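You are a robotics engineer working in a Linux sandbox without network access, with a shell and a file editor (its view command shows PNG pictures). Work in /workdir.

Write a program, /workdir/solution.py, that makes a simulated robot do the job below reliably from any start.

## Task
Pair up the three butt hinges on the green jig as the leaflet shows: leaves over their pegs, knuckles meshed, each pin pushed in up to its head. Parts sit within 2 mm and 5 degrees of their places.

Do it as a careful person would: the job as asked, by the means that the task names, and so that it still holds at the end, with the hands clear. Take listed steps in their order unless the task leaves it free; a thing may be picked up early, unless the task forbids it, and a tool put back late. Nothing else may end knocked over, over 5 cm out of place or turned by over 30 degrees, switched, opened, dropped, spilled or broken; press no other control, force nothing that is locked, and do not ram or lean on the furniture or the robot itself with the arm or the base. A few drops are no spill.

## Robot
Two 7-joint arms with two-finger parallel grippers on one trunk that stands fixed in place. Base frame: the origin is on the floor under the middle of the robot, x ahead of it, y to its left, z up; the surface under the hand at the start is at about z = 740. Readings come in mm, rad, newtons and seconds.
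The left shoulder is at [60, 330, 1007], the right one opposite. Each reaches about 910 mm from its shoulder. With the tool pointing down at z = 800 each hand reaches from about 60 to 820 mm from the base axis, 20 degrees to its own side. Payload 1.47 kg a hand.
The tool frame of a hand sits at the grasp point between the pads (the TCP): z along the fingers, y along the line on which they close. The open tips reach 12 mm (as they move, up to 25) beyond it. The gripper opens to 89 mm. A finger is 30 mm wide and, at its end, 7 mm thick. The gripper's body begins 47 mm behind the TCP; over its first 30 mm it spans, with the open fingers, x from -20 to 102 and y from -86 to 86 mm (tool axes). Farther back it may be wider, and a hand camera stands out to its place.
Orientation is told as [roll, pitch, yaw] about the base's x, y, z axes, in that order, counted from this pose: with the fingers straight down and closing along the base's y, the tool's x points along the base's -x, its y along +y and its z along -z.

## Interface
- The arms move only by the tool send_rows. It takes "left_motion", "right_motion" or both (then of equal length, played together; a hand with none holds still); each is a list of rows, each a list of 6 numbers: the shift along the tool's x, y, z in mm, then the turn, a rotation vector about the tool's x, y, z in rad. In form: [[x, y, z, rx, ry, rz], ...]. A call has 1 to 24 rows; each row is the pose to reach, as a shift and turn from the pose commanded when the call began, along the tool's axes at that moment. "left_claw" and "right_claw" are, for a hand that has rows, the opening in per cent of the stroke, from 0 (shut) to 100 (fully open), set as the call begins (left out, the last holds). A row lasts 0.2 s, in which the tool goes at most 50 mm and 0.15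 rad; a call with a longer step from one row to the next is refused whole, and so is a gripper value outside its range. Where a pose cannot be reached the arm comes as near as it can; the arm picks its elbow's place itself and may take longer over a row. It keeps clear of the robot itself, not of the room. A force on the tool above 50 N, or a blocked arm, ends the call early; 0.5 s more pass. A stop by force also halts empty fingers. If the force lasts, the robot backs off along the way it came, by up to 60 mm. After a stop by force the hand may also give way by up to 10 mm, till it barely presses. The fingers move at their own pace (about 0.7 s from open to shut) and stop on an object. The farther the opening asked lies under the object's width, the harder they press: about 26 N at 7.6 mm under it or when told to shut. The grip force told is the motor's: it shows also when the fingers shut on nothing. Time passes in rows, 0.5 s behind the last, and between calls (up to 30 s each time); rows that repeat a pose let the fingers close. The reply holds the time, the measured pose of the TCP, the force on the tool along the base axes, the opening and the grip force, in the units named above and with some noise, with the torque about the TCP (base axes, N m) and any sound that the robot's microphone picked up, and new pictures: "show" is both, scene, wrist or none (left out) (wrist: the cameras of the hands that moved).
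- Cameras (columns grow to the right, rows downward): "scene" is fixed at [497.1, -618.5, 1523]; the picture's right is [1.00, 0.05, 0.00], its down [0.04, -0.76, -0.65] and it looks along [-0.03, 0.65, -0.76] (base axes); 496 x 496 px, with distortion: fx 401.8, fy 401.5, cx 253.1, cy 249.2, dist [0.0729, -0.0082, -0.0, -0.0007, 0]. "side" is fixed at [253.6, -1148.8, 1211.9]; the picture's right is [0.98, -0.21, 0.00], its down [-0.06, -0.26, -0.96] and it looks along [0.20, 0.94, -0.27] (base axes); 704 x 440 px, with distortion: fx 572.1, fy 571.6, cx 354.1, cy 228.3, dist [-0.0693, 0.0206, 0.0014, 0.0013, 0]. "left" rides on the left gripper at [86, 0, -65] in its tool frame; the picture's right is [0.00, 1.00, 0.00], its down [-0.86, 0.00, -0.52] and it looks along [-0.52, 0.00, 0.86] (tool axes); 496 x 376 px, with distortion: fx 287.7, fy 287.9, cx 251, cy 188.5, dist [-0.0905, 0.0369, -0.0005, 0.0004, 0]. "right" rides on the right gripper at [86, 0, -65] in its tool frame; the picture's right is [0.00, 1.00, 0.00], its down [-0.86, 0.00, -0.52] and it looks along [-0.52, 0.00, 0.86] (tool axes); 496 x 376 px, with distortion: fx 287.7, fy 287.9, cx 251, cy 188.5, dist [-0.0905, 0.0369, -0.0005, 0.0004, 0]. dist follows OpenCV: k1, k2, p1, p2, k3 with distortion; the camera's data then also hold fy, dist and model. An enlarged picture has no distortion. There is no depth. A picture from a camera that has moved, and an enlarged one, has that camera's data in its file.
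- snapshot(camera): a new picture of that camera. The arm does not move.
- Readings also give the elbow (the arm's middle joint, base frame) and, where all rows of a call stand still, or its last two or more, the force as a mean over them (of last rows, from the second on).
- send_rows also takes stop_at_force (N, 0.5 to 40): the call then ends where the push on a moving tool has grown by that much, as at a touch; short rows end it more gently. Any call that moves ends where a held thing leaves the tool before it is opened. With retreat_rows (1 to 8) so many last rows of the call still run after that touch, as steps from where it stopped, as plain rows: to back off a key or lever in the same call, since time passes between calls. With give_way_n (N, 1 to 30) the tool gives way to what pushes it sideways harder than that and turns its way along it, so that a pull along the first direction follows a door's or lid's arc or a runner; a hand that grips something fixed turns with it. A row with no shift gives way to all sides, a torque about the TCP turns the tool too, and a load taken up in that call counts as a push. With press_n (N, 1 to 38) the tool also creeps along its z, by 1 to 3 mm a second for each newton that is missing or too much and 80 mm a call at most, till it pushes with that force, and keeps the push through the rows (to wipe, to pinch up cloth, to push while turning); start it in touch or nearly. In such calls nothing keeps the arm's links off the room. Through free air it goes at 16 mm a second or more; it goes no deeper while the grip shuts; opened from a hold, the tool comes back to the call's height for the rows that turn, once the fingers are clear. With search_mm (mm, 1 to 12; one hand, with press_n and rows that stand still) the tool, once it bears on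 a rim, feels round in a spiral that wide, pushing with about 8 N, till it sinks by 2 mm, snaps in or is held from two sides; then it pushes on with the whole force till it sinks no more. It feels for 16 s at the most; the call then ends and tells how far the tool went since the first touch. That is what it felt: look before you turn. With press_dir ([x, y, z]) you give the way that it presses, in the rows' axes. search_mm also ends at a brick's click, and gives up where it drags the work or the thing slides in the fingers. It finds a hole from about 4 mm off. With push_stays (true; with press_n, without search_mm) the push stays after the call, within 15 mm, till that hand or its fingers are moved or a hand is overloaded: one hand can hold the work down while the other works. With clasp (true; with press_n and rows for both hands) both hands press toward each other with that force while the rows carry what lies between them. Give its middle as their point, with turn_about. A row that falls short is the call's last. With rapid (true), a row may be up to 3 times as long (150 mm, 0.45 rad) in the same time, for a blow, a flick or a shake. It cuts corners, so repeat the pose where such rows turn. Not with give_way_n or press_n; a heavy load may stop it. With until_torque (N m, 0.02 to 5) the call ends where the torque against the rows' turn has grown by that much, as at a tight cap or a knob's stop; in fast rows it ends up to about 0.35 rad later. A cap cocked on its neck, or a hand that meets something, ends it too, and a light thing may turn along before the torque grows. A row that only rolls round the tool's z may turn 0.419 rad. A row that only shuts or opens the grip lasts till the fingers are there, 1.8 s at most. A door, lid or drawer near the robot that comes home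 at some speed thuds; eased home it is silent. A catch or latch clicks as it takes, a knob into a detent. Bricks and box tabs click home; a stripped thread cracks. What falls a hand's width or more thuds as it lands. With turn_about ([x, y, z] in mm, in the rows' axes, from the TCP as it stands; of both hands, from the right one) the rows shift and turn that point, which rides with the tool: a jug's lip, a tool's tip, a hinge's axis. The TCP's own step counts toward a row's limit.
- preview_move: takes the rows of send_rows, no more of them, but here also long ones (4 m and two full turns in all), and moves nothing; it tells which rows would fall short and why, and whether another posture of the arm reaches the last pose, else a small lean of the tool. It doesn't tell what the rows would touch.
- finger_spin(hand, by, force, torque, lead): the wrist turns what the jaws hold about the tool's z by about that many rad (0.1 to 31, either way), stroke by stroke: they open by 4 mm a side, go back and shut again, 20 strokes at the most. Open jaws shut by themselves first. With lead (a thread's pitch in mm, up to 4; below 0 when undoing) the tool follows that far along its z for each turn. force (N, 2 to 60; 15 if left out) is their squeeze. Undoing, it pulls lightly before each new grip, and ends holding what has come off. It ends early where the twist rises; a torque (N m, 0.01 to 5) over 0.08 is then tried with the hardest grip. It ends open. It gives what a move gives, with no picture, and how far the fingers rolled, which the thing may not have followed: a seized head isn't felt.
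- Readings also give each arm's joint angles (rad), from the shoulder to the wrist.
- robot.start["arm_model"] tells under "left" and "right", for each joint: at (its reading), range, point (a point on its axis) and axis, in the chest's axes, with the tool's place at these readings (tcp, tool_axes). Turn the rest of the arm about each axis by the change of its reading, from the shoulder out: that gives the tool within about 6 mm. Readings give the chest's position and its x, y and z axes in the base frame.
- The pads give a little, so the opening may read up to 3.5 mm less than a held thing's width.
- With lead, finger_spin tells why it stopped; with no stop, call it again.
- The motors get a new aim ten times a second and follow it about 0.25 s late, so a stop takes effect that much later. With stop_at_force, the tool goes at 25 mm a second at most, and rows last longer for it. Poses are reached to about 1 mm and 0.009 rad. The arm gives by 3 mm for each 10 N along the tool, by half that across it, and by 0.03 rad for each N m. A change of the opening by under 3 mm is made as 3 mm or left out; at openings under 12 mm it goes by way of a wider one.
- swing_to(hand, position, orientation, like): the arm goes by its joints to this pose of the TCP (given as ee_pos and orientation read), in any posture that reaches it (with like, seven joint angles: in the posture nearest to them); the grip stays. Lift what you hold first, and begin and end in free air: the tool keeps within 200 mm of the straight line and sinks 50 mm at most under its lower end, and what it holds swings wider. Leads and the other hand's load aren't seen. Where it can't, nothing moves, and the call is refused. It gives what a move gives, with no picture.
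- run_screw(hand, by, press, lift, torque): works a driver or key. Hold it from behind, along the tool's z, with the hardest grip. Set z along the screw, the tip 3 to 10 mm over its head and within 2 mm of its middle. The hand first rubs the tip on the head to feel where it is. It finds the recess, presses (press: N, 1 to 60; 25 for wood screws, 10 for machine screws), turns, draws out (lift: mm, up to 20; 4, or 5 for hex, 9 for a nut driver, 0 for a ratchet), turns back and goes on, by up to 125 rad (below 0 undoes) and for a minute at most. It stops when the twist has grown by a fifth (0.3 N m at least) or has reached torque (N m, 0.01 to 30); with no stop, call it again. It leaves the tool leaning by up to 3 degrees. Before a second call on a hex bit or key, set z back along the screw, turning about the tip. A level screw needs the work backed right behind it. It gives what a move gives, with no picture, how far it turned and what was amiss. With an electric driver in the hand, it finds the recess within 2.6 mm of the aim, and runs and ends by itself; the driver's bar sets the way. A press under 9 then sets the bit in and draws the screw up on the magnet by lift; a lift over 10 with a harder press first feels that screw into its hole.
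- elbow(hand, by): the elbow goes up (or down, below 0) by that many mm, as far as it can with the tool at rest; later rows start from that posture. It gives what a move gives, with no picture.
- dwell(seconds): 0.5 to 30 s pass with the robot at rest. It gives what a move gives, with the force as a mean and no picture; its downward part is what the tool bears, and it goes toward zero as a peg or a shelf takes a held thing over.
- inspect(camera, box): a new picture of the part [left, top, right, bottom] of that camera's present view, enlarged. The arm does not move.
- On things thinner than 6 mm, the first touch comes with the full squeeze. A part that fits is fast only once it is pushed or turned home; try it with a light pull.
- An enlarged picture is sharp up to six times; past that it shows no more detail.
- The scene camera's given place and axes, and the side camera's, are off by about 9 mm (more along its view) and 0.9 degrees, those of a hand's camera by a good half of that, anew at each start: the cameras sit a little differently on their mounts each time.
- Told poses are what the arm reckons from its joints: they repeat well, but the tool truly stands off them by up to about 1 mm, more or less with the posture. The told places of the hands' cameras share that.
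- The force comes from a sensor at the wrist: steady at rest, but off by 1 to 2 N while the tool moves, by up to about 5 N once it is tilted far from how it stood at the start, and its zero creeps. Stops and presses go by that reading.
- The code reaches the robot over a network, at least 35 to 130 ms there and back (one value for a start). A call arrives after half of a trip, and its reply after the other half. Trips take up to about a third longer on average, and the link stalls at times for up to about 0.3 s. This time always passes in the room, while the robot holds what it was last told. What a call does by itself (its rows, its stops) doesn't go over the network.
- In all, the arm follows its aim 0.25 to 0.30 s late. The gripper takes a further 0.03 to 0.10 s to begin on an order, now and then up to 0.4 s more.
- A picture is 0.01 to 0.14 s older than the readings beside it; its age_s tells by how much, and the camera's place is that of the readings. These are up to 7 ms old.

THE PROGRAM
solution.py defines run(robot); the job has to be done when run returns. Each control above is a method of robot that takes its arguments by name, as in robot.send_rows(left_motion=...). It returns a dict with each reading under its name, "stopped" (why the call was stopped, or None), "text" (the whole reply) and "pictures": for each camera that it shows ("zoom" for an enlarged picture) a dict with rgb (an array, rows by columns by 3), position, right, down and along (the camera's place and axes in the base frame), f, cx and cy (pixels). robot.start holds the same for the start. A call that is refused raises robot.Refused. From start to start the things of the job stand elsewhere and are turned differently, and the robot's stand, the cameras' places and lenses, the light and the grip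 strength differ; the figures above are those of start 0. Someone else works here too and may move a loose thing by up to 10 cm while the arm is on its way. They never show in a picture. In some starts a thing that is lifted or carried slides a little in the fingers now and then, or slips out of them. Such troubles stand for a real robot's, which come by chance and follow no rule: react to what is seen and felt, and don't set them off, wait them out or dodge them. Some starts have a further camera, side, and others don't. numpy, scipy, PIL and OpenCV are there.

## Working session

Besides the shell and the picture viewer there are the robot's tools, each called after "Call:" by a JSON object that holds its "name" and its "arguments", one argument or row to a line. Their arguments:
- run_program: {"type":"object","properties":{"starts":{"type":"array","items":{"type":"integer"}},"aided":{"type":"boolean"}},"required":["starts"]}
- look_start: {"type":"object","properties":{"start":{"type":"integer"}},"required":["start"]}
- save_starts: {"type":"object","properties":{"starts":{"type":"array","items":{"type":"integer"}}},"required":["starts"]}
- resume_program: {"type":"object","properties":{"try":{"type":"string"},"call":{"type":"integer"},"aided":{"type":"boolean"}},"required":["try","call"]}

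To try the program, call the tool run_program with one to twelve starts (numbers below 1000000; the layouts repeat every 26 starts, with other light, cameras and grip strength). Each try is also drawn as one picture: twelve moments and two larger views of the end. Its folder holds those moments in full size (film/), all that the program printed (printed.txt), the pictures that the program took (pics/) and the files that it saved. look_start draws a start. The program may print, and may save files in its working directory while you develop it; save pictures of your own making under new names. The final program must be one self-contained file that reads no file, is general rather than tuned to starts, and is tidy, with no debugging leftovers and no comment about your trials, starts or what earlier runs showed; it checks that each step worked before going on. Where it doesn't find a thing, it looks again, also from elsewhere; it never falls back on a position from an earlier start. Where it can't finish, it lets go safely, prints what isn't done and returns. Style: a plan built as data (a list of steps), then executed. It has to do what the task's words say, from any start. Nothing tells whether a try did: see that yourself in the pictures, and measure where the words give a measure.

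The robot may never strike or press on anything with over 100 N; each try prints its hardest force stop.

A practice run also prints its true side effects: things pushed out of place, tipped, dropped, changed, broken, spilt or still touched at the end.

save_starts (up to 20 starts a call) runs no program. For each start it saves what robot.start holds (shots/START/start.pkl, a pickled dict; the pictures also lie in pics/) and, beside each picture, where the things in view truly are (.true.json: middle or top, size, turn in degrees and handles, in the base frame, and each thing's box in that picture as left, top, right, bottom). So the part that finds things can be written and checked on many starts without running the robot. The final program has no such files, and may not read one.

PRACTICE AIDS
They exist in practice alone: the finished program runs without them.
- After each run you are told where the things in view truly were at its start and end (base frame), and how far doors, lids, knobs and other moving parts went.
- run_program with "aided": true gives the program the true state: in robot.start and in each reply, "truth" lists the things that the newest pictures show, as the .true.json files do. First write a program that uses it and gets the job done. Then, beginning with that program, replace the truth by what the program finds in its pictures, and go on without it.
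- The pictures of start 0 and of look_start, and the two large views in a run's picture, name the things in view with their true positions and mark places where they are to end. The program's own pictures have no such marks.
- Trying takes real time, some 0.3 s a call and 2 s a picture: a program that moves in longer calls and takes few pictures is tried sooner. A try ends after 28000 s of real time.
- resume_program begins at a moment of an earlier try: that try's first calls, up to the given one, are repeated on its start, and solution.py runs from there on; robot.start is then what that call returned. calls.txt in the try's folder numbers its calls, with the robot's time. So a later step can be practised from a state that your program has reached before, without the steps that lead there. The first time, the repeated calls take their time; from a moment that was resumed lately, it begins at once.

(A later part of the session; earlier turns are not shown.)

```bash
cd /workdir; cat src/a_geometry.py src/b_arm.py
```

```text
"""Pair up three butt hinges on the green jig.

The hand cameras find the jig and the parts by fitting edge models to their
pictures. Each part is picked up, measured in the fingers, brought to its
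place and checked there. Lengths are in mm, angles in rad, forces in N.
"""
import math
from collections import Counter
from contextlib import suppress
from dataclasses import dataclass
from functools import cached_property, lru_cache
from itertools import product
from operator import itemgetter

import cv2
import numpy as np
from scipy.optimize import least_squares
from scipy.spatial import ConvexHull
from scipy.spatial.transform import Rotation

# ---------------------------------------------------------------- frames

inv = np.linalg.inv
norm = np.linalg.norm


def frame(position=(0, 0, 0), turn=(0, 0, 0)):
    """4 x 4 pose from a position and a rotation vector."""
    pose = np.eye(4)
    pose[:3, :3] = Rotation.from_rotvec(turn).as_matrix()
    pose[:3, 3] = position
    return pose


def shift(x=0.0, y=0.0, z=0.0):
    return frame((x, y, z))


def turn(x=0.0, y=0.0, z=0.0):
    return frame(turn=(x, y, z))


def six(pose):
    """Position and rotation vector of a pose."""
    return np.r_[pose[:3, 3], Rotation.from_matrix(pose[:3, :3]).as_rotvec()]


def apply(pose, points):
    return np.asarray(points, float) @ pose[:3, :3].T + pose[:3, 3]


def heading(pose):
    return math.atan2(pose[1, 0], pose[0, 0])


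def lifted(pose, height):
    return shift(z=height) @ pose


def leaning(lean, yaw=0.0, roll=0.0):
    """Tool axes with the camera ahead and the fingers `lean` forward of straight down."""
    return turn(z=yaw) @ turn(x=roll) @ turn(y=-lean) @ turn(x=math.pi)


# ---------------------------------------------------------------- shapes

FAR = 30.0              # distances beyond this are not told apart


def block(xs, ys, zs):
    return np.array([(x, y, z) for x in xs for y in ys for z in zs], float)


def lathe(origin, axis, profile, sides=24):
    """Corners of a turned body; the profile lists (place along the axis, radius)."""
    angles = 2 * np.pi * np.arange(sides) / sides
    rings = [np.c_[np.full(sides, at), r * np.cos(angles), r * np.sin(angles)] for at, r in profile]
    return np.roll(np.vstack(rings), axis, axis=1) + origin


class Solid:
    """A convex body."""

    def __init__(self, corners):
        self.corners = np.asarray(corners, float)
        self.hull = ConvexHull(self.corners)
        self.planes = np.unique(self.hull.equations.round(6), axis=0)
        self.middle = (self.corners.min(0) + self.corners.max(0)) / 2
        self.radius = norm(self.corners - self.middle, axis=1).max()

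    def edges(self):
        """Each edge as its two ends and the normals of its two faces."""
        normals = self.hull.equations[:, :3]
        for i, neighbours in enumerate(self.hull.neighbors):
            for k, j in enumerate(neighbours):
                if j > i and normals[i] @ normals[j] < 0.9999:
                    a, b = self.corners[np.delete(self.hull.simplices[i], k)]
                    yield a, b, normals[i], normals[j]

    def hides(self, points, eye):
        """Which points the body hides from the eye."""
        rays, to_middle = eye - points, self.middle - points
        along = np.clip((rays * to_middle).sum(1) / (rays * rays).sum(1), 0, 1)
        near = norm(to_middle - along[:, None] * rays, axis=1) < self.radius
        depth = -0.12 - points[near] @ self.planes[:, :3].T - self.planes[:, 3]
        rate = rays[near] @ self.planes[:, :3].T + 1e-9
        crossing = depth / rate
        hidden = np.zeros(len(points), bool)
        hidden[near] = (np.where(rate < 0, crossing, 0).max(1).clip(0)
                        < np.where(rate > 0, crossing, 1).min(1).clip(None, 1))
        return hidden

    def distance(self, points):
        """Lower bound of the nearest point's distance from the body; negative inside."""
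        near = points[norm(points - self.middle, axis=1) < self.radius + FAR]
        return (near @ self.planes[:, :3].T + self.planes[:, 3]).max(1).min(initial=FAR)


class Model:
    """Convex bodies and the sampled edges by which a picture shows them.

    `rims` are circles (middle, axis, side they face, radius); `bulk` are
    bodies that hide things but whose own edges are not looked for. `cue` tells how
    an edge shows: as a step in colour, as one in hue alone (where highlights would be
    false edges) or as a ridge. A `slim` model is placed by its axis and its ends.
    """

    def __init__(self, bodies, rims=(), bulk=(), spacing=1.5, cue="colour", slim=False):
        self.cue = cue
        self.solids = [Solid(corners) for corners in bodies]
        lines = [edge for solid in self.solids for edge in solid.edges()]
        self.solids += [Solid(corners) for corners in bulk]
        for middle, axis, side, radius in rims:
            circle, normal = lathe(middle, axis, [(0, radius)]), side * np.eye(3)[axis]
            lines += [(a, b, normal, normal) for a, b in zip(circle, np.roll(circle, 1, 0))]
        rows = []
        for a, b, one, other in lines:
            length = norm(b - a)
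            count = math.ceil(length / spacing)
            sharp = one is other or (one @ other < 0.7 and cue == "colour")
            rows += [np.r_[a + (b - a) * (i + 0.5) / count, (b - a) / length, one, other, sharp,
                           math.sqrt(length / count / spacing)] for i in range(count)]
        rows = np.array(rows)
        self.points, self.tangents, *self.normals = np.hsplit(rows[:, :12], 4)
        self.sharp, self.weights = rows[:, 12] > 0, rows[:, 13]
        self.anchors = self.points * (1, 0, 0) if slim else self.points
        self.corners = np.vstack([solid.corners for solid in self.solids])
        self.middle = (self.corners.min(0) + self.corners.max(0)) / 2
        self.radius = norm(self.corners - self.middle, axis=1).max()

    def hides(self, points, eye):
        return np.any([solid.hides(points, eye) for solid in self.solids], axis=0)

    def distance(self, other, pose):
        """How near the edges and corners of another model, placed in this one's frame, come to it."""
        points = apply(pose, np.vstack([other.points, other.corners]))
        return min(solid.distance(points) for solid in self.solids)

    def outline(self, eye):
        """Indices of the edge samples that show from the eye."""
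        one, other = (((eye - self.points) * normal).sum(1) > 0 for normal in self.normals)
        index = np.flatnonzero((one != other) | (self.sharp & one))
        return index[~self.hides(self.points[index], eye)]


def underside(model, pose):
    """Height of a model's lowest corner."""
    return apply(pose, model.corners)[:, 2].min()


# ---------------------------------------------------------------- the things of the job

BENCH_Z = 740.0
RAIL_HEIGHT = 22.0      # the racks hold the parts so high above the bench
BLOCK_HEIGHT = 34.0     # the jig's blocks carry the leaves so high
PEG_HEIGHT = 6.6
PLATE = 3.0             # thickness of a leaf
KNUCKLE = 6.0           # radius of a knuckle, and the height of its bore
SHANK, HEAD = 3.0, 6.5  # radii of a pin
HEAD_LENGTH = 13.0


@dataclass(frozen=True)
class Hinge:
    """The jig's frame: on the bench under the front end of the middle hinge, x along the pins."""
    finish: str
    length: float
    width: float        # of a leaf, from the pin's axis to its outer edge
    station: float      # y of its axis on the jig

    @property
    def leaves(self):
        return Part(self, 1), Part(self, -1)

    def holes(self, side):
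        """(x, y) of a leaf's screw holes, from the middle of the hinge."""
        x = self.length / 2 - (10 if side > 0 else 20)
        return [(end * x, side * (self.width - 13)) for end in (-1, 1)]

    def knuckles(self, side):
        """From and to where a leaf's knuckles run along the axis."""
        pitch, end = self.length / 5, self.length / 2
        return [(max(-end, (k - 0.5) * pitch + 0.5 - (k == -2)), min(end, (k + 0.5) * pitch - 0.5 + (k == 2)))
                for k in ((-2, 0, 2) if side > 0 else (-1, 1))]


HINGES = (Hinge("steel", 100, 38, 98), Hinge("brass", 88, 35, 0), Hinge("black", 76, 32, -98))


@dataclass(frozen=True)
class Part:
    """A leaf (side +1: three knuckles, plate to the left; -1: two knuckles) or a pin (side 0).

    A leaf's frame lies under the middle of its knuckles' axis, a pin's on its axis under the head.
    """
    hinge: Hinge
    side: int

    def __str__(self):
        return f"{self.hinge.finish} {('pin', 'three-knuckle leaf', 'two-knuckle leaf')[self.side]}"

    @property
    def is_pin(self):
        return self.side == 0

    @property
    def other_leaf(self):
        return Part(self.hinge, -self.side)

    @property
    def seat(self):
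        """Where the part belongs, in the jig's frame."""
        if self.is_pin:
            return shift(0, self.hinge.station, BLOCK_HEIGHT + KNUCKLE)
        return shift(self.hinge.length / 2, self.hinge.station, BLOCK_HEIGHT)

    @property
    def racked(self):
        """How it lies on its rack, over the base's origin."""
        return shift(z=BENCH_Z + RAIL_HEIGHT + SHANK * self.is_pin)

    @property
    def flat(self):
        """How it lies on the bare bench."""
        if self.is_pin:
            return shift(z=BENCH_Z + HEAD) @ turn(y=(HEAD - SHANK) / self.hinge.length)
        return shift(z=BENCH_Z)

    @property
    def tilts(self):
        """Ways of lying that look alike from above: for a leaf, on a slope to either side, and upside down."""
        if self.is_pin:
            return [np.eye(4)]
        middle = shift(*self.model.middle)
        return [middle @ turn(x=roll) @ turn(y=over) @ inv(middle) for over in (0, math.pi) for roll in (0, 0.4, -0.4)]

    def middle(self, pose):
        return apply(pose, self.model.middle)

    @property
    @lru_cache(maxsize=None)
    def rack(self):
        """The stretch of rack under it, in its frame."""
        x, y, _ = self.model.middle
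        half, floor = 25 if self.is_pin else 36, BENCH_Z - self.racked[2, 3]
        x += 38 - self.hinge.length / 2 if self.is_pin else 0
        rails = [block((x + end * 22, x + end * 30), (y - half, y + half), (floor + 9.5, 0)) for end in (-1, 1)]
        return Model(rails + [block((x - 41, x + 41), (y - half, y + half), (floor, floor + 9.5))], spacing=3)

    @property
    @lru_cache(maxsize=None)
    def centre_line(self):
        """Of a pin's shank."""
        return Model([lathe((0, 0, 0), 0, [(10, 0.02), (self.hinge.length - 8, 0.02)], 4)], cue="ridge")

    @property
    @lru_cache(maxsize=None)
    def model(self):
        length, width, side = self.hinge.length, self.hinge.width, self.side
        if self.is_pin:
            return Model([lathe((0, 0, 0), 0, [(-HEAD_LENGTH, 4.5), (-11.6, HEAD), (-1, HEAD), (0, 5.5)]),
                          lathe((0, 0, 0), 0, [(-1, SHANK), (length - 4.7, SHANK), (length - 1, 1.4)])],
                         cue="colour" if self.hinge.finish == "black" else "hue", slim=True)
        spans = self.hinge.knuckles(side)
        plate = block((-length / 2, length / 2), (7 * side, width * side), (0, PLATE))
        knuckles = [lathe((0, 0, KNUCKLE), 0, [(a, KNUCKLE), (b, KNUCKLE)]) for a, b in spans]
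        rims = [((x, y, PLATE), 2, 1, 4.1) for x, y in self.hinge.holes(side)]
        rims += [((x, y, 0), 2, -1, 2.7) for x, y in self.hinge.holes(side)]
        tabs = [block(span, (2 * side, 8 * side), (0, PLATE)) for span in spans]
        return Model([plate] + knuckles, rims, tabs)


def jig_model():
    bodies = [block((0.2, 119.4), (-149.5, 149.5), (0, 10.1))]
    for hinge in HINGES:
        y, half, end = hinge.station, hinge.width - 7.1, hinge.length
        bodies.append(block((1.05, end - 0.15), (y - half, y + half), (10.1, BLOCK_HEIGHT)))
        bodies.append(block((end + 1.15, end + 8.9), (y - 5.9, y + 5.9), (10.1, 45.9)))
        bodies += [lathe((end / 2 + x, y + across, BLOCK_HEIGHT), 2,
                         [(0, 2.35), (2.4, 2.35), (PEG_HEIGHT, 0.86)], 16)
                   for x, across in hinge.holes(1) + hinge.holes(-1)]
    return Model(bodies, spacing=2.5)


JIG = jig_model()
LEAFLET = Model([np.vstack([block((145, 400), (-220, 220), (0,)), block((290, 400), (-220, 220), (220,))])], spacing=10)
PARTS = [Part(hinge, side) for hinge in HINGES for side in (1, -1, 0)]

# ---------------------------------------------------------------- the hand

STROKE = 88.9
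CAMERA = shift(86.3, 0, -64.7) @ turn(y=-0.543) @ turn(z=math.pi / 2)
PALM = Model([block((-20, 102), (-60, 60), (-47, -77)), block((-42, 42), (-50, 50), (-77, -200))], spacing=8)
WRIST_OFFSET, WRIST_TO_TCP = 76.0, 247.0


def fingertip(gap):
    """How far the fingers reach beyond the TCP; they swing on links of 55 mm."""
    return math.sqrt(55 ** 2 - (gap / 2 - 9) ** 2) - 30.5


def slab(half_width, ys, top, tip, corner):
    """A finger's plate with a rounded end."""
    arc = [(half_width - corner * (1 - math.cos(a)), tip - corner * (1 - math.sin(a)))
           for a in np.linspace(0, math.pi / 2, 6)]
    return np.array([(s * x, y, z) for x, z in arc + [(half_width, top)] for s in (1, -1) for y in ys])


@lru_cache(maxsize=64)
def hand_model(gap):
    """The fingers and their links in the tool's frame."""
    tip, y = fingertip(gap), gap / 2
    finger = [slab(15, (y, y + 2), tip - 40, tip - 1, 2.5), slab(16, (y + 2, y + 7), tip - 42, tip, 3)]
    bulk = [slab(9, (y + 7, y + 15), tip - 42, tip - 5, 7),
            np.vstack([block((-13, 13), (y + 1, y + 21), (tip - 37, tip - 50)), block((-13, 13), (y, y + 45), (tip - 65,))])]
    mirror = np.array([1, -1, 1])
    return Model(finger + [body * mirror for body in finger], bulk=bulk + [body * mirror for body in bulk], spacing=1.0)

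# ---------------------------------------------------------------- the arm's kinematics

class Kinematics:
    """One arm as a chain of joint axes, used to choose postures with the elbow up."""

    def __init__(self, model, chest):
        self.at = np.array(model["at"])
        self.limits = np.array(model["range"]).T
        self.axes = np.array(model["axis"])
        self.points = np.array(model["point"]) + chest
        self.tool = frame(np.array(model["tcp"]) + chest)
        self.tool[:3, :3] = Rotation.from_matrix(np.array(model["tool_axes"]).T).as_matrix()
        self.shoulder = self.points[0]

    def forward(self, angles):
        """The tool's pose, and a point on each joint's axis."""
        pose, points = np.eye(4), []
        for point, rotation in zip(self.points, Rotation.from_rotvec(self.axes * (angles - self.at)[:, None]).as_matrix()):
            points.append(apply(pose, point))
            step = np.eye(4)
            step[:3, :3], step[:3, 3] = rotation, point - rotation @ point
            pose = pose @ step
        return pose @ self.tool, np.array(points)

    def stretch(self, pose):
        """Distance from the shoulder to the wrist with the tool at this pose."""
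        x, y, z = apply(inv(pose), self.shoulder)
        return math.hypot(math.hypot(x, y) - WRIST_OFFSET, z + WRIST_TO_TCP)

    def posture(self, pose):
        """Joint angles for the pose with the elbow up, or None.

        Where the tool leans far forward, the right elbow goes outward so that the wrist stays bent.
        The left elbow comes no nearer to the wall than its shoulder or its hand.
        """
        x, y = pose[:2, 3] - self.shoulder[:2]
        sense = self.axes[0, 2]
        bearing, out = math.atan2(y, x) * sense, sense > 0 and pose[0, 2] > 0.55
        roll = bearing - heading(pose) * sense + 1.2 * out
        liked = np.array([bearing, 0.2, 0.4 * out, 2.0, -1.2 * out, 0.8, math.remainder(roll, 2 * math.pi)])
        lowest, highest = self.limits[0] + 0.1, self.limits[1] - 0.1
        lowest[5] = 0.2 if out else lowest[5]

        def errors(angles):
            now, points = self.forward(angles)
            beyond = max(0, points[3, 1] - max(abs(self.shoulder[1]), pose[1, 3]))
            return np.r_[six(inv(pose) @ now) * np.repeat((0.1, 30), 3), (angles - liked)[[2, 4]] * (1, 0.3), 0.03 * beyond]

        found = least_squares(errors, liked.clip(lowest + 0.1, highest - 0.1), bounds=(lowest, highest), ftol=1e-3, max_nfev=60)
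        return found.x if norm(found.fun[:6]) < 0.3 else None

    def dip(self, start, end, corners):
        """How far corners that ride with the tool sink under both ends of the way from one posture to another."""
        heights = [apply(self.forward(angles)[0], corners)[:, 2].min() for angles in np.linspace(start, end, 12)]
        return min(heights[0], heights[-1]) - min(heights)
```

```bash
cd /workdir; cat src/c_vision.py
```

```text
# ---------------------------------------------------------------- fitting models to pictures

def ramp(values, low, high):
    return np.clip((values - low) / (high - low), 0, 1)


def standing_out(colours, ground):
    """How clearly colours differ from a ground; in brightness alone it takes more than a shadow."""
    change = 100 * np.log((colours + 40.0) / (ground + 40.0))
    return ramp(norm(change - 0.85 * change.mean(-1, keepdims=True), axis=-1), 4, 10)


class View:
    """A hand camera's picture, freed of distortion; `mount` leads from the camera's told place to its true one."""

    def __init__(self, picture, gap, mount):
        self.hand = hand_model(round(gap * 4) / 4)
        self.told = frame(picture["position"])
        self.told[:3, :3] = Rotation.from_matrix(np.c_[picture["right"], picture["down"], picture["along"]]).as_matrix()
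        self.camera, self.from_tool = self.told @ mount, inv(CAMERA @ mount)
        self.lens = np.array([[picture["f"], 0, picture["cx"]], [0, picture.get("fy", picture["f"]), picture["cy"]], [0, 0, 1]])
        self.size = picture["rgb"].shape[1::-1]
        maps = cv2.initUndistortRectifyMap(self.lens, np.array(picture.get("dist", np.zeros(5))), None,
                                           self.lens, self.size, cv2.CV_32FC1)
        image = cv2.remap(picture["rgb"].astype(np.float32), *maps, cv2.INTER_CUBIC, borderMode=cv2.BORDER_REPLICATE)
        self.image = cv2.GaussianBlur(image.clip(0, 255), (0, 0), 0.7)
        logs = 100 * np.log(self.image + 40)
        self.hues = logs - logs.mean(2, keepdims=True)

    def pixels(self, points):
        """Where points given in the camera's frame appear."""
        rays = points @ self.lens.T
        return rays[:, :2] / rays[:, 2:].clip(1, None)

    def contains(self, pixels, margin=3):
        return ((pixels > margin) & (pixels < np.array(self.size) - 1 - margin)).all(1)

    def sight(self, model, pose, sought=True):
        """A sighting of a model whose pose in the base frame is what `pose()` gives."""
        from_base = inv(self.camera)
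        return Sighting(self, model, lambda: from_base @ pose(), sought)

    def sight_hand(self):
        return Sighting(self, self.hand, lambda: self.from_tool, sought=False)

    @cached_property
    def ridges(self):
        """Brightest along the middle of bands, as wide as an enlarged pin, that stand out from their ground."""
        odd = standing_out(self.image, cv2.medianBlur(self.image.astype(np.uint8), 41))
        return 10 * cv2.GaussianBlur(odd, (0, 0), 3.5).astype(np.float32)

    def edges_near(self, pixels, normals, radius, cue):
        """Offset along each normal to the likeliest edge or ridge, and its contrast over the grain."""
        image = {"colour": self.image, "hue": self.hues}[cue] if cue != "ridge" else self.ridges
        steps = np.arange(-radius - 1, radius + 1.1, 0.5)
        line = pixels[:, None] + steps[:, None] * normals[:, None]
        along = normals[:, None, ::-1] * (-1, 1)
        profile = np.mean([cv2.remap(image, (line + k * along).astype(np.float32), None, cv2.INTER_LINEAR,
                                     borderMode=cv2.BORDER_REPLICATE) for k in (-1.5, 0, 1.5)], axis=0)
        if cue == "ridge":
            slope = profile[:, 1:-1]
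        else:
            slope = norm(profile[:, 2:] - profile[:, :-2], axis=2) / (0.3 + np.median(norm(image[1::8] - image[:-1:8], axis=2)))
        before, here, after, steps = slope[:, :-2], slope[:, 1:-1], slope[:, 2:], steps[2:-2]
        peaks = here * ((here > before) & (here >= after))
        best = np.arange(len(pixels)), (np.sqrt(peaks) * np.exp(-0.8 * (steps / radius) ** 2)).argmax(1)
        fine = (before - after)[best] / np.minimum((before - 2 * here + after)[best], -1e-6)
        return steps[best[1]] + 0.25 * fine.clip(-1, 1), peaks[best]


class Unknown:
    """A pose to be fitted: a first guess, and how far off it may be along and about its axes."""

    def __init__(self, guess, shifts, turns):
        self.guess, self.offset = guess, np.zeros(6)
        self.spread = np.r_[np.broadcast_to(shifts, 3), np.broadcast_to(turns, 3)]
        self.pose = guess

    def move(self, step):
        self.offset = self.offset + step
        self.pose = self.guess @ frame(self.offset[:3], self.offset[3:])


@dataclass
class Sighting:
    """A model in a picture; `place()` gives its pose in the camera's frame."""
    view: View
    model: Model
    place: callable
    sought: bool = True     # otherwise it only hides what lies behind it
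    support: float = 0.0    # share of its edges that the picture bears out
    shown: float = 0.0      # share of its edges that are in view

    def measure(self, others, radius):
        """Edge samples in view: indices, their normals in the picture, offsets found, weights."""
        pose = self.place()
        index = outline = self.model.outline(inv(pose)[:3, 3])
        index = index[self.view.contains(self.view.pixels(apply(pose, self.model.points[index])))]
        for other in others:
            if other is not self and other.view is self.view:
                to_other = inv(other.place())
                index = index[~other.model.hides(apply(to_other @ pose, self.model.points[index]), to_other[:3, 3])]
        self.shown, self.support = len(index) / len(outline), 0.0
        if len(index) < 8:
            return None
        points = self.model.points[index]
        pixels = self.view.pixels(apply(pose, points))
        along = self.view.pixels(apply(pose, points + 0.01 * self.model.tangents[index])) - pixels
        length = norm(along, axis=1)
        normals = along[:, ::-1] * (-1, 1) / length[:, None]
        radius *= 4 if self.model.cue == "ridge" else 1
        offsets, contrast = self.view.edges_near(pixels, normals, radius, self.model.cue)
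        weights = self.model.weights[index] ** 2 * np.minimum(length / length.mean(), 1)
        self.support = np.average((abs(offsets) < 0.9) & (contrast > 1.5), weights=weights)
        weights = weights * (contrast / 5).clip(0, 1) ** 2 / (1 + (3 * offsets / radius) ** 2) ** 2
        return index, normals, offsets, weights


def fit(sightings, unknowns, radii=(8, 6, 4, 3, 2, 2)):
    """Move the unknowns until the models' edges lie on those of the pictures."""
    spread = np.concatenate([unknown.spread for unknown in unknowns])
    for radius in radii:
        matrix = np.eye(len(spread))
        vector = -np.concatenate([unknown.offset for unknown in unknowns]) / spread
        for sighting in sightings:
            if not sighting.sought or not (samples := sighting.measure(sightings, radius)):
                continue
            index, normals, offsets, weights = samples
            points = sighting.model.anchors[index]
            pixels, columns = sighting.view.pixels(apply(sighting.place(), points)), []
            for unknown in unknowns:
                for nudge in np.diag(unknown.spread / 1000):
                    unknown.move(nudge)
                    columns.append(1000 * ((sighting.view.pixels(apply(sighting.place(), points)) - pixels) * normals).sum(1))
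                    unknown.move(-nudge)
            jacobian = np.array(columns)
            matrix += (jacobian * weights) @ jacobian.T
            vector += (jacobian * weights) @ offsets
        for unknown, step in zip(unknowns, (np.linalg.solve(matrix, vector) * spread).reshape(-1, 6)):
            unknown.move(step)


def fit_mount(views, mount, jig, at_once):
    """(support, camera's mount, jig's pose) from guesses of both, beginning with so many pictures at once.

    All pictures but the first show the fingers well.
    """
    mount, jig = Unknown(mount, 5, 0.012), Unknown(jig, (15, 15, 0.5), (0.001, 0.001, 0.05))
    slips = [Unknown(np.eye(4), 0.6, 0.002) for _ in views]
    jigs = [Sighting(view, JIG, lambda view=view, slip=slip: inv(view.told @ slip.pose @ mount.pose) @ jig.pose)
            for view, slip in zip(views, slips)]
    hands = [Sighting(view, view.hand, lambda: inv(CAMERA @ mount.pose), sought=False) for view in views]
    for count in range(at_once, len(views) + 1):
        fit(jigs[:count] + hands, [mount, jig], (20, 16, 12, 10, 8, 6, 4, 3))
    for hand in hands[1:]:
        hand.sought = True
    fit(jigs + hands, [mount, jig] + slips, (4, 3, 2, 2))
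    return min(seen.support for seen in jigs), mount.pose, jig.pose
```

```bash
cd /workdir; cat src/d_search.py src/e_motion.py
```

```text
# ---------------------------------------------------------------- finding things by their colour

UNSEEN = 0.3            # the tint taken for places that a picture does not show
ALL_YAWS = np.arange(72) * math.pi / 36


def silhouette(shape, outlines):
    """Mask of the convex hulls of some sets of pixels."""
    mask = np.zeros(shape, np.uint8)
    for pixels in outlines:
        cv2.fillConvexPoly(mask, cv2.convexHull((16 * pixels).astype(np.int32)), 255, cv2.LINE_AA, 4)
    return mask.astype(np.float32) / 255


def wood_colour(view):
    """Log colour of the bench, which fills most of a picture taken from high up."""
    return np.median(np.log(view.image + 10).reshape(-1, 3), axis=0)


def tint(view, wood, name, known):
    """How much each pixel looks like a finish, the jig's green or plain grey; the fingers and known things are blanked."""
    red, green, blue = np.moveaxis(np.log(view.image + 10) - wood, 2, 0)
    yellow, pale = 2 * green - red - blue, blue - red
    plain = ramp(yellow, 0.25, 0.1)
    grey, glare = plain * ramp(pale, 0.1, 0.28), 0.7 * ramp(view.image[..., 1], 215, 245)
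    values = {"green": ramp(green - red, 0.3, 0.45),
              "grey": ramp(pale, 0.1, 0.28),
              "steel": np.maximum(grey * ramp(green, -0.9, 0.1), glare),
              "brass": np.maximum(ramp(yellow, 0.1, 0.28) * ramp(pale, 0.25, 0.05), glare),
              "black": np.maximum(grey * ramp(green, 0.6, -0.1),
                                  plain * ramp(pale, -0.08, 0.12) * ramp(green, -0.1, -0.35))}[name]
    blanked = [(view.hand, view.from_tool, 7)] + [(model, inv(view.camera) @ pose, 1) for model, pose in known]
    for model, pose, rim in blanked:
        outlines = [view.pixels(apply(pose, solid.corners)) for solid in model.solids]
        covered = cv2.dilate(silhouette(red.shape, outlines), np.ones((rim, rim)))
        values = values * (1 - covered) + UNSEEN * covered
    return values.astype(np.float32)


class Plan:
    """The tint that some pictures show, laid on a level plane; rows run along y, columns along x."""

    def __init__(self, views, wood, name, height, cells=560, known=()):
        cameras = [view.camera for view in views]
        centre = np.mean([pose[:3, 3] + pose[:3, 2] * (height - pose[2, 3]) / pose[2, 2] for pose in cameras], axis=0)
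        self.step = max(1.0, (cameras[0][2, 3] - height) / views[0].lens[0, 0])
        self.origin = centre[:2] - cells / 2 * self.step
        to_base = np.array([[self.step, 0, self.origin[0]], [0, self.step, self.origin[1]], [0, 0, height], [0, 0, 1]])
        self.values = np.mean([
            cv2.warpPerspective(tint(view, wood, name, known), view.lens @ inv(view.camera)[:3] @ to_base, (cells, cells),
                                flags=cv2.INTER_LINEAR | cv2.WARP_INVERSE_MAP, borderValue=UNSEEN)
            for view in views], axis=0)

    def matches(self, model, rest, yaws=ALL_YAWS, count=1):
        """The best (score, pose) of a model that lies as at `rest`, but shifted and turned on the plane."""
        rest = shift(*-apply(rest, model.middle)[:2]) @ rest
        half, scores = int(model.radius / self.step) + 6, []
        for yaw in yaws:
            inside = silhouette((2 * half + 1,) * 2, [apply(turn(z=yaw) @ rest, solid.corners)[:, :2] / self.step + half
                                                      for solid in model.solids])
            around = cv2.dilate(inside, np.ones((9, 9))) - inside
            scores.append(cv2.filter2D(self.values, -1, inside / inside.sum() - 1.5 * around / around.sum()))
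        scores, found = np.array(scores), []
        best = scores.max(0)
        for _ in range(count):
            _, score, _, (u, v) = cv2.minMaxLoc(best)
            place = shift(*self.origin + self.step * np.array([u, v])) @ turn(z=yaws[scores[:, v, u].argmax()])
            found.append((score, place @ rest))
            cv2.circle(best, (u, v), int(25 / self.step), 0, -1)
        return found


def match_jig(view, wood):
    plan = Plan([view], wood, "green", BENCH_Z + 12)
    return plan.matches(JIG, shift(z=BENCH_Z), np.linspace(-0.2, 0.2, 17))[0]


def match_part(views, wood, part, rest, count=1, cells=560, known=()):
    plan = Plan(views, wood, part.hinge.finish, apply(rest, part.model.points)[:, 2].mean(), cells, known)
    return plan.matches(part.model, rest, count=count)


def sticking_out(view, pin, seat):
    """How far something that differs from the bench on both sides reaches out from the mouth of a pin's hinge."""
    reach = np.arange(1.0, pin.hinge.length + 25)
    lines = [view.pixels(apply(inv(view.camera) @ seat, np.c_[-reach, 0 * reach + y, 0 * reach])) for y in (-11, 11, -1.5, 0, 1.5)]
    left, right, *middle = cv2.remap(view.image, np.float32(lines), None, cv2.INTER_LINEAR)
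    values = np.minimum(standing_out(np.array(middle), left), standing_out(np.array(middle), right)).mean(0)
    return np.r_[0, np.cumsum(values - 0.6)].argmax()


def wall_beside(view, wood, jig):
    """The y at which the bench ends on the left, or at which the picture of it does."""
    plan = Plan([view], wood, "grey", BENCH_Z)
    ys = plan.origin[1] + plan.step * np.arange(len(plan.values))
    greyness = np.median(plan.values[:, 230:380], axis=1)
    return ys[(ys > jig[1, 3] + 280) & (greyness > 0.9 * UNSEEN)].min(initial=ys[-1])


# ---------------------------------------------------------------- one arm with its hand and camera

class Setback(Exception):
    """A step did not work and has to be tried anew."""


TOOL_AT_ZERO = np.diag([-1.0, 1.0, -1.0])
MOST_ROWS = 24
PARKED = 340.0          # the idle hand waits so far to its side of the jig
MOST_ACROSS = 150.0     # and the working one comes no farther over to that side


class Arm:
    """Moves one arm and takes its pictures. Poses are those that its camera's told place implies."""

    def __init__(self, robot, name, side):
        self.robot, self.name, self.side = robot, name, side
        self.kinematics = Kinematics(robot.start["arm_model"][name], np.array(robot.start["chest position"]))
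        self.mount = np.eye(4)      # from the camera's told place to its true one
        self.bias = np.eye(4)       # from the tool's reading to its pose
        self.wood = None            # the bench's colour in its camera
        self.jig = None             # the jig's pose as this arm sees it
        self.note(robot.start)

    def note(self, reply):
        self.reading = frame(reply[self.name + "_ee_pos"])
        self.reading[:3, :3] = Rotation.from_euler("xyz", reply[self.name + "_orientation"]).as_matrix() @ TOOL_AT_ZERO
        self.angles = np.array(reply[self.name + "_joint angles"])
        self.gap = reply[self.name + "_finger_gap"]
        self.stopped = reply.get("stopped")

    @property
    def pose(self):
        return self.reading @ self.bias

    def look(self):
        view = View(self.robot.snapshot(camera=self.name)["pictures"][self.name], self.gap, self.mount)
        self.bias = inv(self.reading) @ view.told @ inv(CAMERA)
        return view

    def look_closer(self):
        """The middle of the camera's view, enlarged."""
        rows, columns = self.robot.start["pictures"][self.name]["rgb"].shape[:2]
        box = [columns // 4, rows // 4, 3 * columns // 4, 3 * rows // 4]
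        return View(self.robot.inspect(camera=self.name, box=box)["pictures"]["zoom"], self.gap, self.mount)

    def send(self, poses, gap=None, force=None):
        call = {self.name + "_motion": [six(inv(self.reading) @ pose @ inv(self.bias)).tolist() for pose in poses]}
        if gap is not None:
            call[self.name + "_claw"] = float(np.clip(100 * gap / STROKE, 0, 100))
        if force is not None:
            call["stop_at_force"] = force
        self.note(self.robot.send_rows(**call))
        return not self.stopped and norm((self.pose - poses[-1])[:3, 3]) < 8

    def move(self, *poses, step=40, settle=2, gap=None, force=None):
        """Go straight through the poses, `step` mm a row; with `force`, up to a touch. Tells whether it got there."""
        path = []
        for start, end in zip((self.pose,) + poses, poses):
            leg = six(inv(start) @ end)
            count = math.ceil(max(norm(leg[:3]) / step, norm(leg[3:]) / 0.11, 1))
            path += [start @ frame(*np.split(leg * (i + 1) / count, 2)) for i in range(count)]
        path += path[-1:] * settle
        return all(self.send(path[first:first + MOST_ROWS], gap, force) for first in range(0, len(path), MOST_ROWS))

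    def set_gap(self, gap):
        self.send([self.pose] * 3, gap)

    def swing(self, pose):
        """Go by the joints into the preferred posture, which rows would not keep; by rows if that is not possible."""
        reading, like = pose @ inv(self.bias), self.kinematics.posture(pose)
        if like is None:
            return self.move(pose)
        orientation = Rotation.from_matrix(reading[:3, :3] @ TOOL_AT_ZERO).as_euler("xyz")
        try:
            self.note(self.robot.swing_to(hand=self.name, position=reading[:3, 3].tolist(),
                                          orientation=orientation.tolist(), like=like.tolist()))
        except self.robot.Refused:
            return self.move(pose)
        return not self.stopped

    def cross(self, pose, corners, room):
        """Swing to a pose, unless the held corners would dip by more than `room` on the way; then go straight."""
        like = self.kinematics.posture(pose)
        if like is not None and self.kinematics.dip(self.angles, like, corners) < room:
            return self.swing(pose)
        return self.move(pose, step=25)

    def range_to(self, spot):
        return norm(spot[:2] - self.kinematics.shoulder[:2])

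    def across(self, y):
        """How far a y lies beyond the middle of the jig, toward the other arm."""
        return self.side * (self.jig[1, 3] - y)

    def looking_at(self, spot, distance, lean=None, yaw=0.0):
        """The tool's pose that has a spot in the middle of the picture."""
        if lean is None:
            lean = np.interp(self.range_to(spot), (220, 320, 800, 880), (-0.2, 0.25, 0.8, 1.05))
        return shift(*spot) @ leaning(lean, yaw) @ shift(*-apply(CAMERA, (0, 0, distance)))
```

```bash
cd /workdir; cat src/f_grips.py src/h_plan.py
```

```text
# ---------------------------------------------------------------- grips

LEFT_OUT = 10.0         # a pin is let go so far short of home
FREE_DISC = Model([lathe((0, 0, 0), 2, [(1, 72), (8, 72)])], spacing=8)     # the room for laying a part down


@dataclass
class Grip:
    pose: np.ndarray    # of the tool, in the part's frame
    width: float        # of the part between the pads
    spare: float        # how much wider the fingers open


def lowest_corner(corners):
    return corners[corners[:, 2].argmin()]


def leaf_grip(part, lean, roll, spare):
    """Across the leaf, with one pad on a knuckle and the other, which `roll` lowers, on the plate's edge."""
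    side, axes = part.side, leaning(lean, roll=-part.side * roll)
    across = -side * axes[:3, 1]
    low, high = KNUCKLE * across[2] - KNUCKLE, side * part.hinge.width * across[1]
    corners = apply(axes, hand_model(round(high - low)).corners)
    lowest = lowest_corner(corners[corners @ across < 0])
    x = -min(2.5 * (1 / math.tan(lean) - math.tan(lean)), 13) if side > 0 else 5.3 * math.tan(lean) - 18
    x, z = x - lowest[0], 2.8 - 10 * roll - lowest[2]
    y = ((low + high) / 2 - z * across[2]) / across[1]
    return Grip(shift(x, y, z) @ axes, high - low, spare)


def head_grip(lean, depth, spare):
    """On a pin's head, from behind, the fingers' lowest corner `depth` under the axis."""
    axes = leaning(lean)
    lowest = lowest_corner(apply(axes, hand_model(round(2 * HEAD)).corners))
    x = -2.5 - min((depth + 0.3) / math.tan(lean), 22)
    return Grip(shift(x - lowest[0], 0, -depth - lowest[2]) @ axes, 2 * HEAD, spare)


def nose_on_head(lean):
    """Not a grip but a touch: the shut fingers' foremost corner behind a pin's head."""
    corners = apply(leaning(lean), hand_model(0).corners)
    x, _, z = corners[corners[:, 0].argmax()]
    return Grip(shift(-HEAD_LENGTH - x, 0, -z) @ leaning(lean), 0, 0)


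@lru_cache(maxsize=None)
def fitting_grips(part):
    """The grips with which a part can be put in its place, the better ones first."""
    if part.is_pin:
        leans = 0.75, 0.85, 0.65, 0.55, 0.45
        return [head_grip(lean, depth, spare) for spare, lean, depth in product((10, 5), leans, (8, 4.7))]
    leans = 0.45, 0.35, 0.25, 0.15, 0.55, 0.65, 0.75, 0.85
    return [leaf_grip(part, lean, roll, spare) for spare, roll, lean in product((10, 5), (0.14, 0.04), leans)]


def pinch_points(part, up):
    """Pairs of points that the pads may bear on, for a hand that comes from the direction `up`."""
    if part.is_pin:
        return [[(x, -r, 0), (x, r, 0)] for x, r in ((-HEAD_LENGTH / 2, HEAD), (20, SHANK), (38, SHANK), (56, SHANK))]
    spans, edge = part.hinge.knuckles(part.side), part.side * part.hinge.width
    across = [[(x, -part.side * KNUCKLE, KNUCKLE), (x, edge, PLATE * (up[2] > 0))] for x in np.mean(spans, axis=1)]
    ends = [[(x, 4.5 * up[1], KNUCKLE + 4.5 * up[2]) for x in span] for span in spans]
    faces = [[(x * part.hinge.length, 0.8 * edge, z) for z in (0, PLATE)] for x in (0, -0.36, 0.36, -0.47, 0.47)]
    whole = [[(x * part.hinge.length, 0.5 * edge, PLATE * (up[2] > 0)) for x in (-0.5, 0.5)]]
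    return across + ends + faces + whole * (part.hinge.length + 10 < STROKE)


def pinches(part, lie):
    """Grips of all sorts for lifting a part however it lies, the better ones first."""
    pairs = np.array(pinch_points(part, lie[2, :3]), float)
    for spare, lean, askew, bite, pair, aside, sense in product(
            (10, 5), (0, 0.3, -0.3, 0.6, -0.6), (0, 0.13, -0.13, 0.35, -0.35), (6, 4, 2.3), pairs, (0, 11, -11), (1, -1)):
        x, y, z = lie[:3, :3] @ (pair[1] - pair[0]) * sense
        roll = askew - math.atan2(z, math.hypot(x, y))
        if abs(roll) < 0.8:
            axes = inv(lie) @ shift(*lie[:3, 3]) @ leaning(lean, math.atan2(x, -y), roll)
            xs, ys, zs = apply(inv(axes), pair).T
            width = np.ptp(ys)
            yield Grip(axes @ shift(xs.mean() + aside, ys.mean(), zs.max() + bite - fingertip(width)), width, spare)


def touches(part, lie, way):
    """Not grips but places for the shut fingers behind a part that is to be pushed along a level way."""
    points, hand = apply(lie, part.model.points), hand_model(0)
    rear = points[points @ way < (points @ way).min() + 3]
    for back, lean, point in product((7, 20, 35), (0.15, 0.45, 0.75), rear[rear[:, 2].argsort()[::3]]):
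        x, _, z = lowest_corner(apply(leaning(lean), hand.corners))
        pose = shift(*point - back * way - (x, 0, z + 3.5)) @ leaning(lean)
        if Bench.apart(hand, pose, [(part.model, lie)]) > 2:
            yield Grip(inv(lie) @ pose, 0, 0)


def evenness(part, pose):
    """1 for a part that lies level, -1 for a leaf that does so upside down."""
    return math.hypot(*pose[:2, 0]) if part.is_pin else pose[2, 2]


def ways_to_lay(part, grip):
    """The part's axes for each lean of the hand that holds it, from the least to the most even."""
    ways = [leaning(lean) @ inv(grip.pose) for lean in (-0.3, 0, 0.2, 0.4, 0.6, 0.8, 1.0, 1.15)]
    return sorted(ways, key=lambda pose: evenness(part, pose))


def sets_right(part, grip):
    """Whether the part can be laid down with this grip so that it settles right side up."""
    return evenness(part, ways_to_lay(part, grip)[-1]) > 0.36


def drawn_up(pose, height):
    """The tool's pose raised in the plane of its fingers."""
    way = np.array([0, 0, 1]) - pose[2, 1] * pose[:3, 1]
    return shift(*way * height / way[2]) @ pose


def upright(pose):
    """A pin's pose, rolled about its own axis until its y is level."""
    return pose @ turn(x=-math.atan2(pose[2, 1], pose[2, 2]))


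# ---------------------------------------------------------------- what is known of the bench

class Bench:
    """Where things are, and where that leaves room for a hand."""

    def __init__(self):
        self.wall = math.inf    # y of the wall on the left
        self.lies = {}          # where each loose part was last seen
        self.racks = {}         # where each part lay on its rack
        self.handled = set()    # parts that may no longer lie as they came
        self.seated = set()
        self.failed = []        # poses of the tool at which a grip failed

    def fixtures(self, jig):
        """(model, pose) of the jig and of what is in place on it."""
        return [(JIG, jig)] + [(part.model, jig @ part.seat) for part in PARTS if part in self.seated]

    def mates(self, jig, part):
        """(model, pose) of the parts in place that have the same finish."""
        return [(other.model, jig @ other.seat) for other in PARTS if other in self.seated and other.hinge == part.hinge]

    def obstacles(self, jig, part):
        """(model, pose) of everything but the part; places that it has taken since are out of date."""
        lie = self.lies[part]
        at_home = part in self.racks and norm((self.racks[part] - lie)[:3, 3]) < 15
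        loose = [(other.model, pose) for other, pose in self.lies.items() if other != part and other not in self.seated]
        racks = [(other.rack, pose) for other, pose in self.racks.items()
                 if other == part or not (at_home and other.side == part.side)]
        return (self.fixtures(jig) + [(LEAFLET, jig)]
                + [thing for thing in loose if self.apart(part.model, lie, [thing]) > -1.4]
                + [thing for thing in racks if self.apart(part.model, lie, [thing]) > -3.5])

    @staticmethod
    def apart(model, pose, things):
        """How near a model comes to the things; negative where it would overlap one."""
        return min((min(other.distance(model, inv(place) @ pose), model.distance(other, inv(pose) @ place))
                    for other, place in things
                    if norm(apply(place, other.middle) - apply(pose, model.middle)) < other.radius + model.radius + FAR),
                   default=FAR)

    def hand_fits(self, pose, grip, obstacles):
        """Whether the hand has room at this pose, with the fingers as wide as for the grip."""
        for model, margin in ((hand_model(round(grip.width + grip.spare)), 0.6), (PALM, 4)):
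            if underside(model, pose) < BENCH_Z + margin - 0.6 or self.apart(model, pose, obstacles) < margin:
                return False
        return True

    def ease(self, arm, pose):
        """0 where the arm cannot take a pose; 1 where it is well off the wall and the other arm, its wrist bent."""
        ahead, outward = pose[0, 2], pose[1, 2] * arm.side
        if ahead < -0.6 or outward > 0.6 or not 200 < arm.kinematics.stretch(pose) < 625:
            return 0.0
        if (angles := arm.kinematics.posture(pose)) is None:
            return 0.0
        ys = np.r_[arm.kinematics.forward(angles)[1][3:, 1], pose[1, 3]]
        return min(ramp(self.wall - ys[:-1].max(), 65, 105), ramp(MOST_ACROSS - arm.across(ys).max(), -60, 0),
                   ramp(angles[5], -0.8, 0.19))

    def choose(self, arm, part, options, lies):
        """Of the grips for which the hand has room at each of the part's lies, the first of the easiest; or None."""
        obstacles, best = self.obstacles(arm.jig, part), (0.0, None)
        for grip in options:
            poses = [lie @ grip.pose for lie in lies]
            around = obstacles + [(part.model, lies[0])] * (grip.spare > 0)
            failures = sum(norm(six(inv(pose) @ poses[0]) * np.repeat((1, 25), 3)) < 10 for pose in self.failed)
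            if failures < 2 and all(self.hand_fits(pose, grip, around) for pose in poses):
                ease = min(self.ease(arm, pose) for pose in poses[:2])
                if ease > best[0] + 0.04:
                    best = ease, grip
                if best[0] > 0.96:
                    break
        return best[1]

    def fitting_grip(self, arm, part):
        """The best grip for picking the part up and putting it in its place, or None."""
        seat = arm.jig @ part.seat
        if part.is_pin:
            way = [seat @ shift(x=-x) for x in np.linspace(LEFT_OUT, part.hinge.length + 12, 4)]
        else:
            way = [lifted(seat, self.release_height(part))]
        return self.choose(arm, part, fitting_grips(part), [self.lies[part]] + way)

    def righting_grip(self, arm, part):
        """The best grip for laying the part down right side up, or None."""
        lie = self.lies[part]
        return self.choose(arm, part, (grip for grip in pinches(part, lie) if sets_right(part, grip)), [lie])

    def any_grip(self, arm, part):
        return self.choose(arm, part, pinches(part, self.lies[part]), [self.lies[part]])

    def way_out(self, arm, part):
        """The tool's poses at the start and end of a push that moves the part along or across its length, or None."""
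        lie, obstacles = self.lies[part], self.obstacles(arm.jig, part)
        ways = [turn(z=heading(lie) + quarter * math.pi / 2)[:3, 0] for quarter in range(4)]
        for way in sorted(ways, key=itemgetter(0))[:3]:
            lies = [shift(*way * length) @ lie for length in (0, 55, 18, 36)]
            if min(self.apart(part.model, pose, obstacles) for pose in lies) > -3.5:
                if touch := self.choose(arm, part, touches(part, lie, way), lies):
                    return lies[0] @ touch.pose, lies[1] @ touch.pose
        return None

    def release_height(self, part):
        """A leaf is let go so far over its seat, to keep the finger off the leaf beside it."""
        return 3.0 if part.other_leaf in self.seated else 0.3

    def clear_place(self, arm, part, grip):
        """A pose for the held part on the bare bench, between the arms and facing ahead as far as can be.

        A leaf that stays upside down gets more room beside its knuckles, for the hand that will turn it over.
        """
        obstacles = self.obstacles(arm.jig, part)

        def is_free(spot):
            return self.apart(FREE_DISC, shift(spot[0], spot[1], BENCH_Z), obstacles) > 0

        spots = sorted(product(range(380, 681, 30), range(-420, 421, 30)), key=lambda spot: math.dist(spot, (500, 0)))
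        spots = list(filter(is_free, spots))[:40]
        right = sets_right(part, grip)
        laid = ways_to_lay(part, grip)[-1 if right else 0]
        lowest = min(underside(part.model, laid), underside(hand_model(round(grip.width)), laid @ grip.pose) - 1,
                     underside(PALM, laid @ grip.pose) - 8)
        laid = turn(z=-heading(laid)) @ shift(*-part.middle(laid)[:2], BENCH_Z - lowest) @ laid
        for yaw, spot in product((0, 0.5, -0.5, 1, -1, 1.6, -1.6, math.pi), spots):
            pose = shift(*spot) @ turn(z=yaw) @ laid
            if ((right or is_free(apply(pose, (0, -90 * part.side, 0))))
                    and self.hand_fits(pose @ grip.pose, grip, obstacles) and self.ease(arm, pose @ grip.pose) > 0.8):
                return pose
        raise Setback("there is no clear place on the bench")


# ---------------------------------------------------------------- the plan

@dataclass(frozen=True)
class Step:
    title: str
    action: callable
    subjects: tuple = ()
    part: Part = None       # the step counts as done only while this part stays in place
    tries: int = 3


def hinge_steps(hinge):
    pin = Part(hinge, 0)
    return ([Step(f"lay the {leaf} over its pegs", Job.lay_leaf, (leaf,), leaf, 8) for leaf in hinge.leaves]
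            + [Step(f"push the {pin} in up to its head", Job.insert_pin, (pin,), pin, 8)])


PLAN = ([Step("find the jig", Job.find_jig),
         Step("calibrate the right camera", Job.calibrate, (-1,)),
         Step("look over the parts on the right", Job.take_stock, (-1,)),
         Step("calibrate the left camera", Job.calibrate, (1,)),
         Step("look over the parts on the left", Job.take_stock, (1,))]
        + [step for hinge in HINGES for step in hinge_steps(hinge)]
        + [Step(f"inspect the {hinge.finish} hinge", Job.inspect, (hinge,)) for hinge in HINGES[:-1]])


def run(robot):
    job, done, tries = Job(robot), set(), Counter()

    def open_steps():
        return [step for step in PLAN if not (step.part in job.bench.seated if step.part else step in done)]

    while (steps := open_steps()) and tries[steps[0]] < steps[0].tries:
        step = steps[0]
        tries[step] += 1
        try:
            step.action(job, *step.subjects)
            done.add(step)
        except (Setback, robot.Refused) as setback:
            print(f"Could not {step.title}: {setback}.")
    job.let_go()
    print("Not done: " + "; ".join(step.title for step in steps) if steps else "All three hinges are paired up.")
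```

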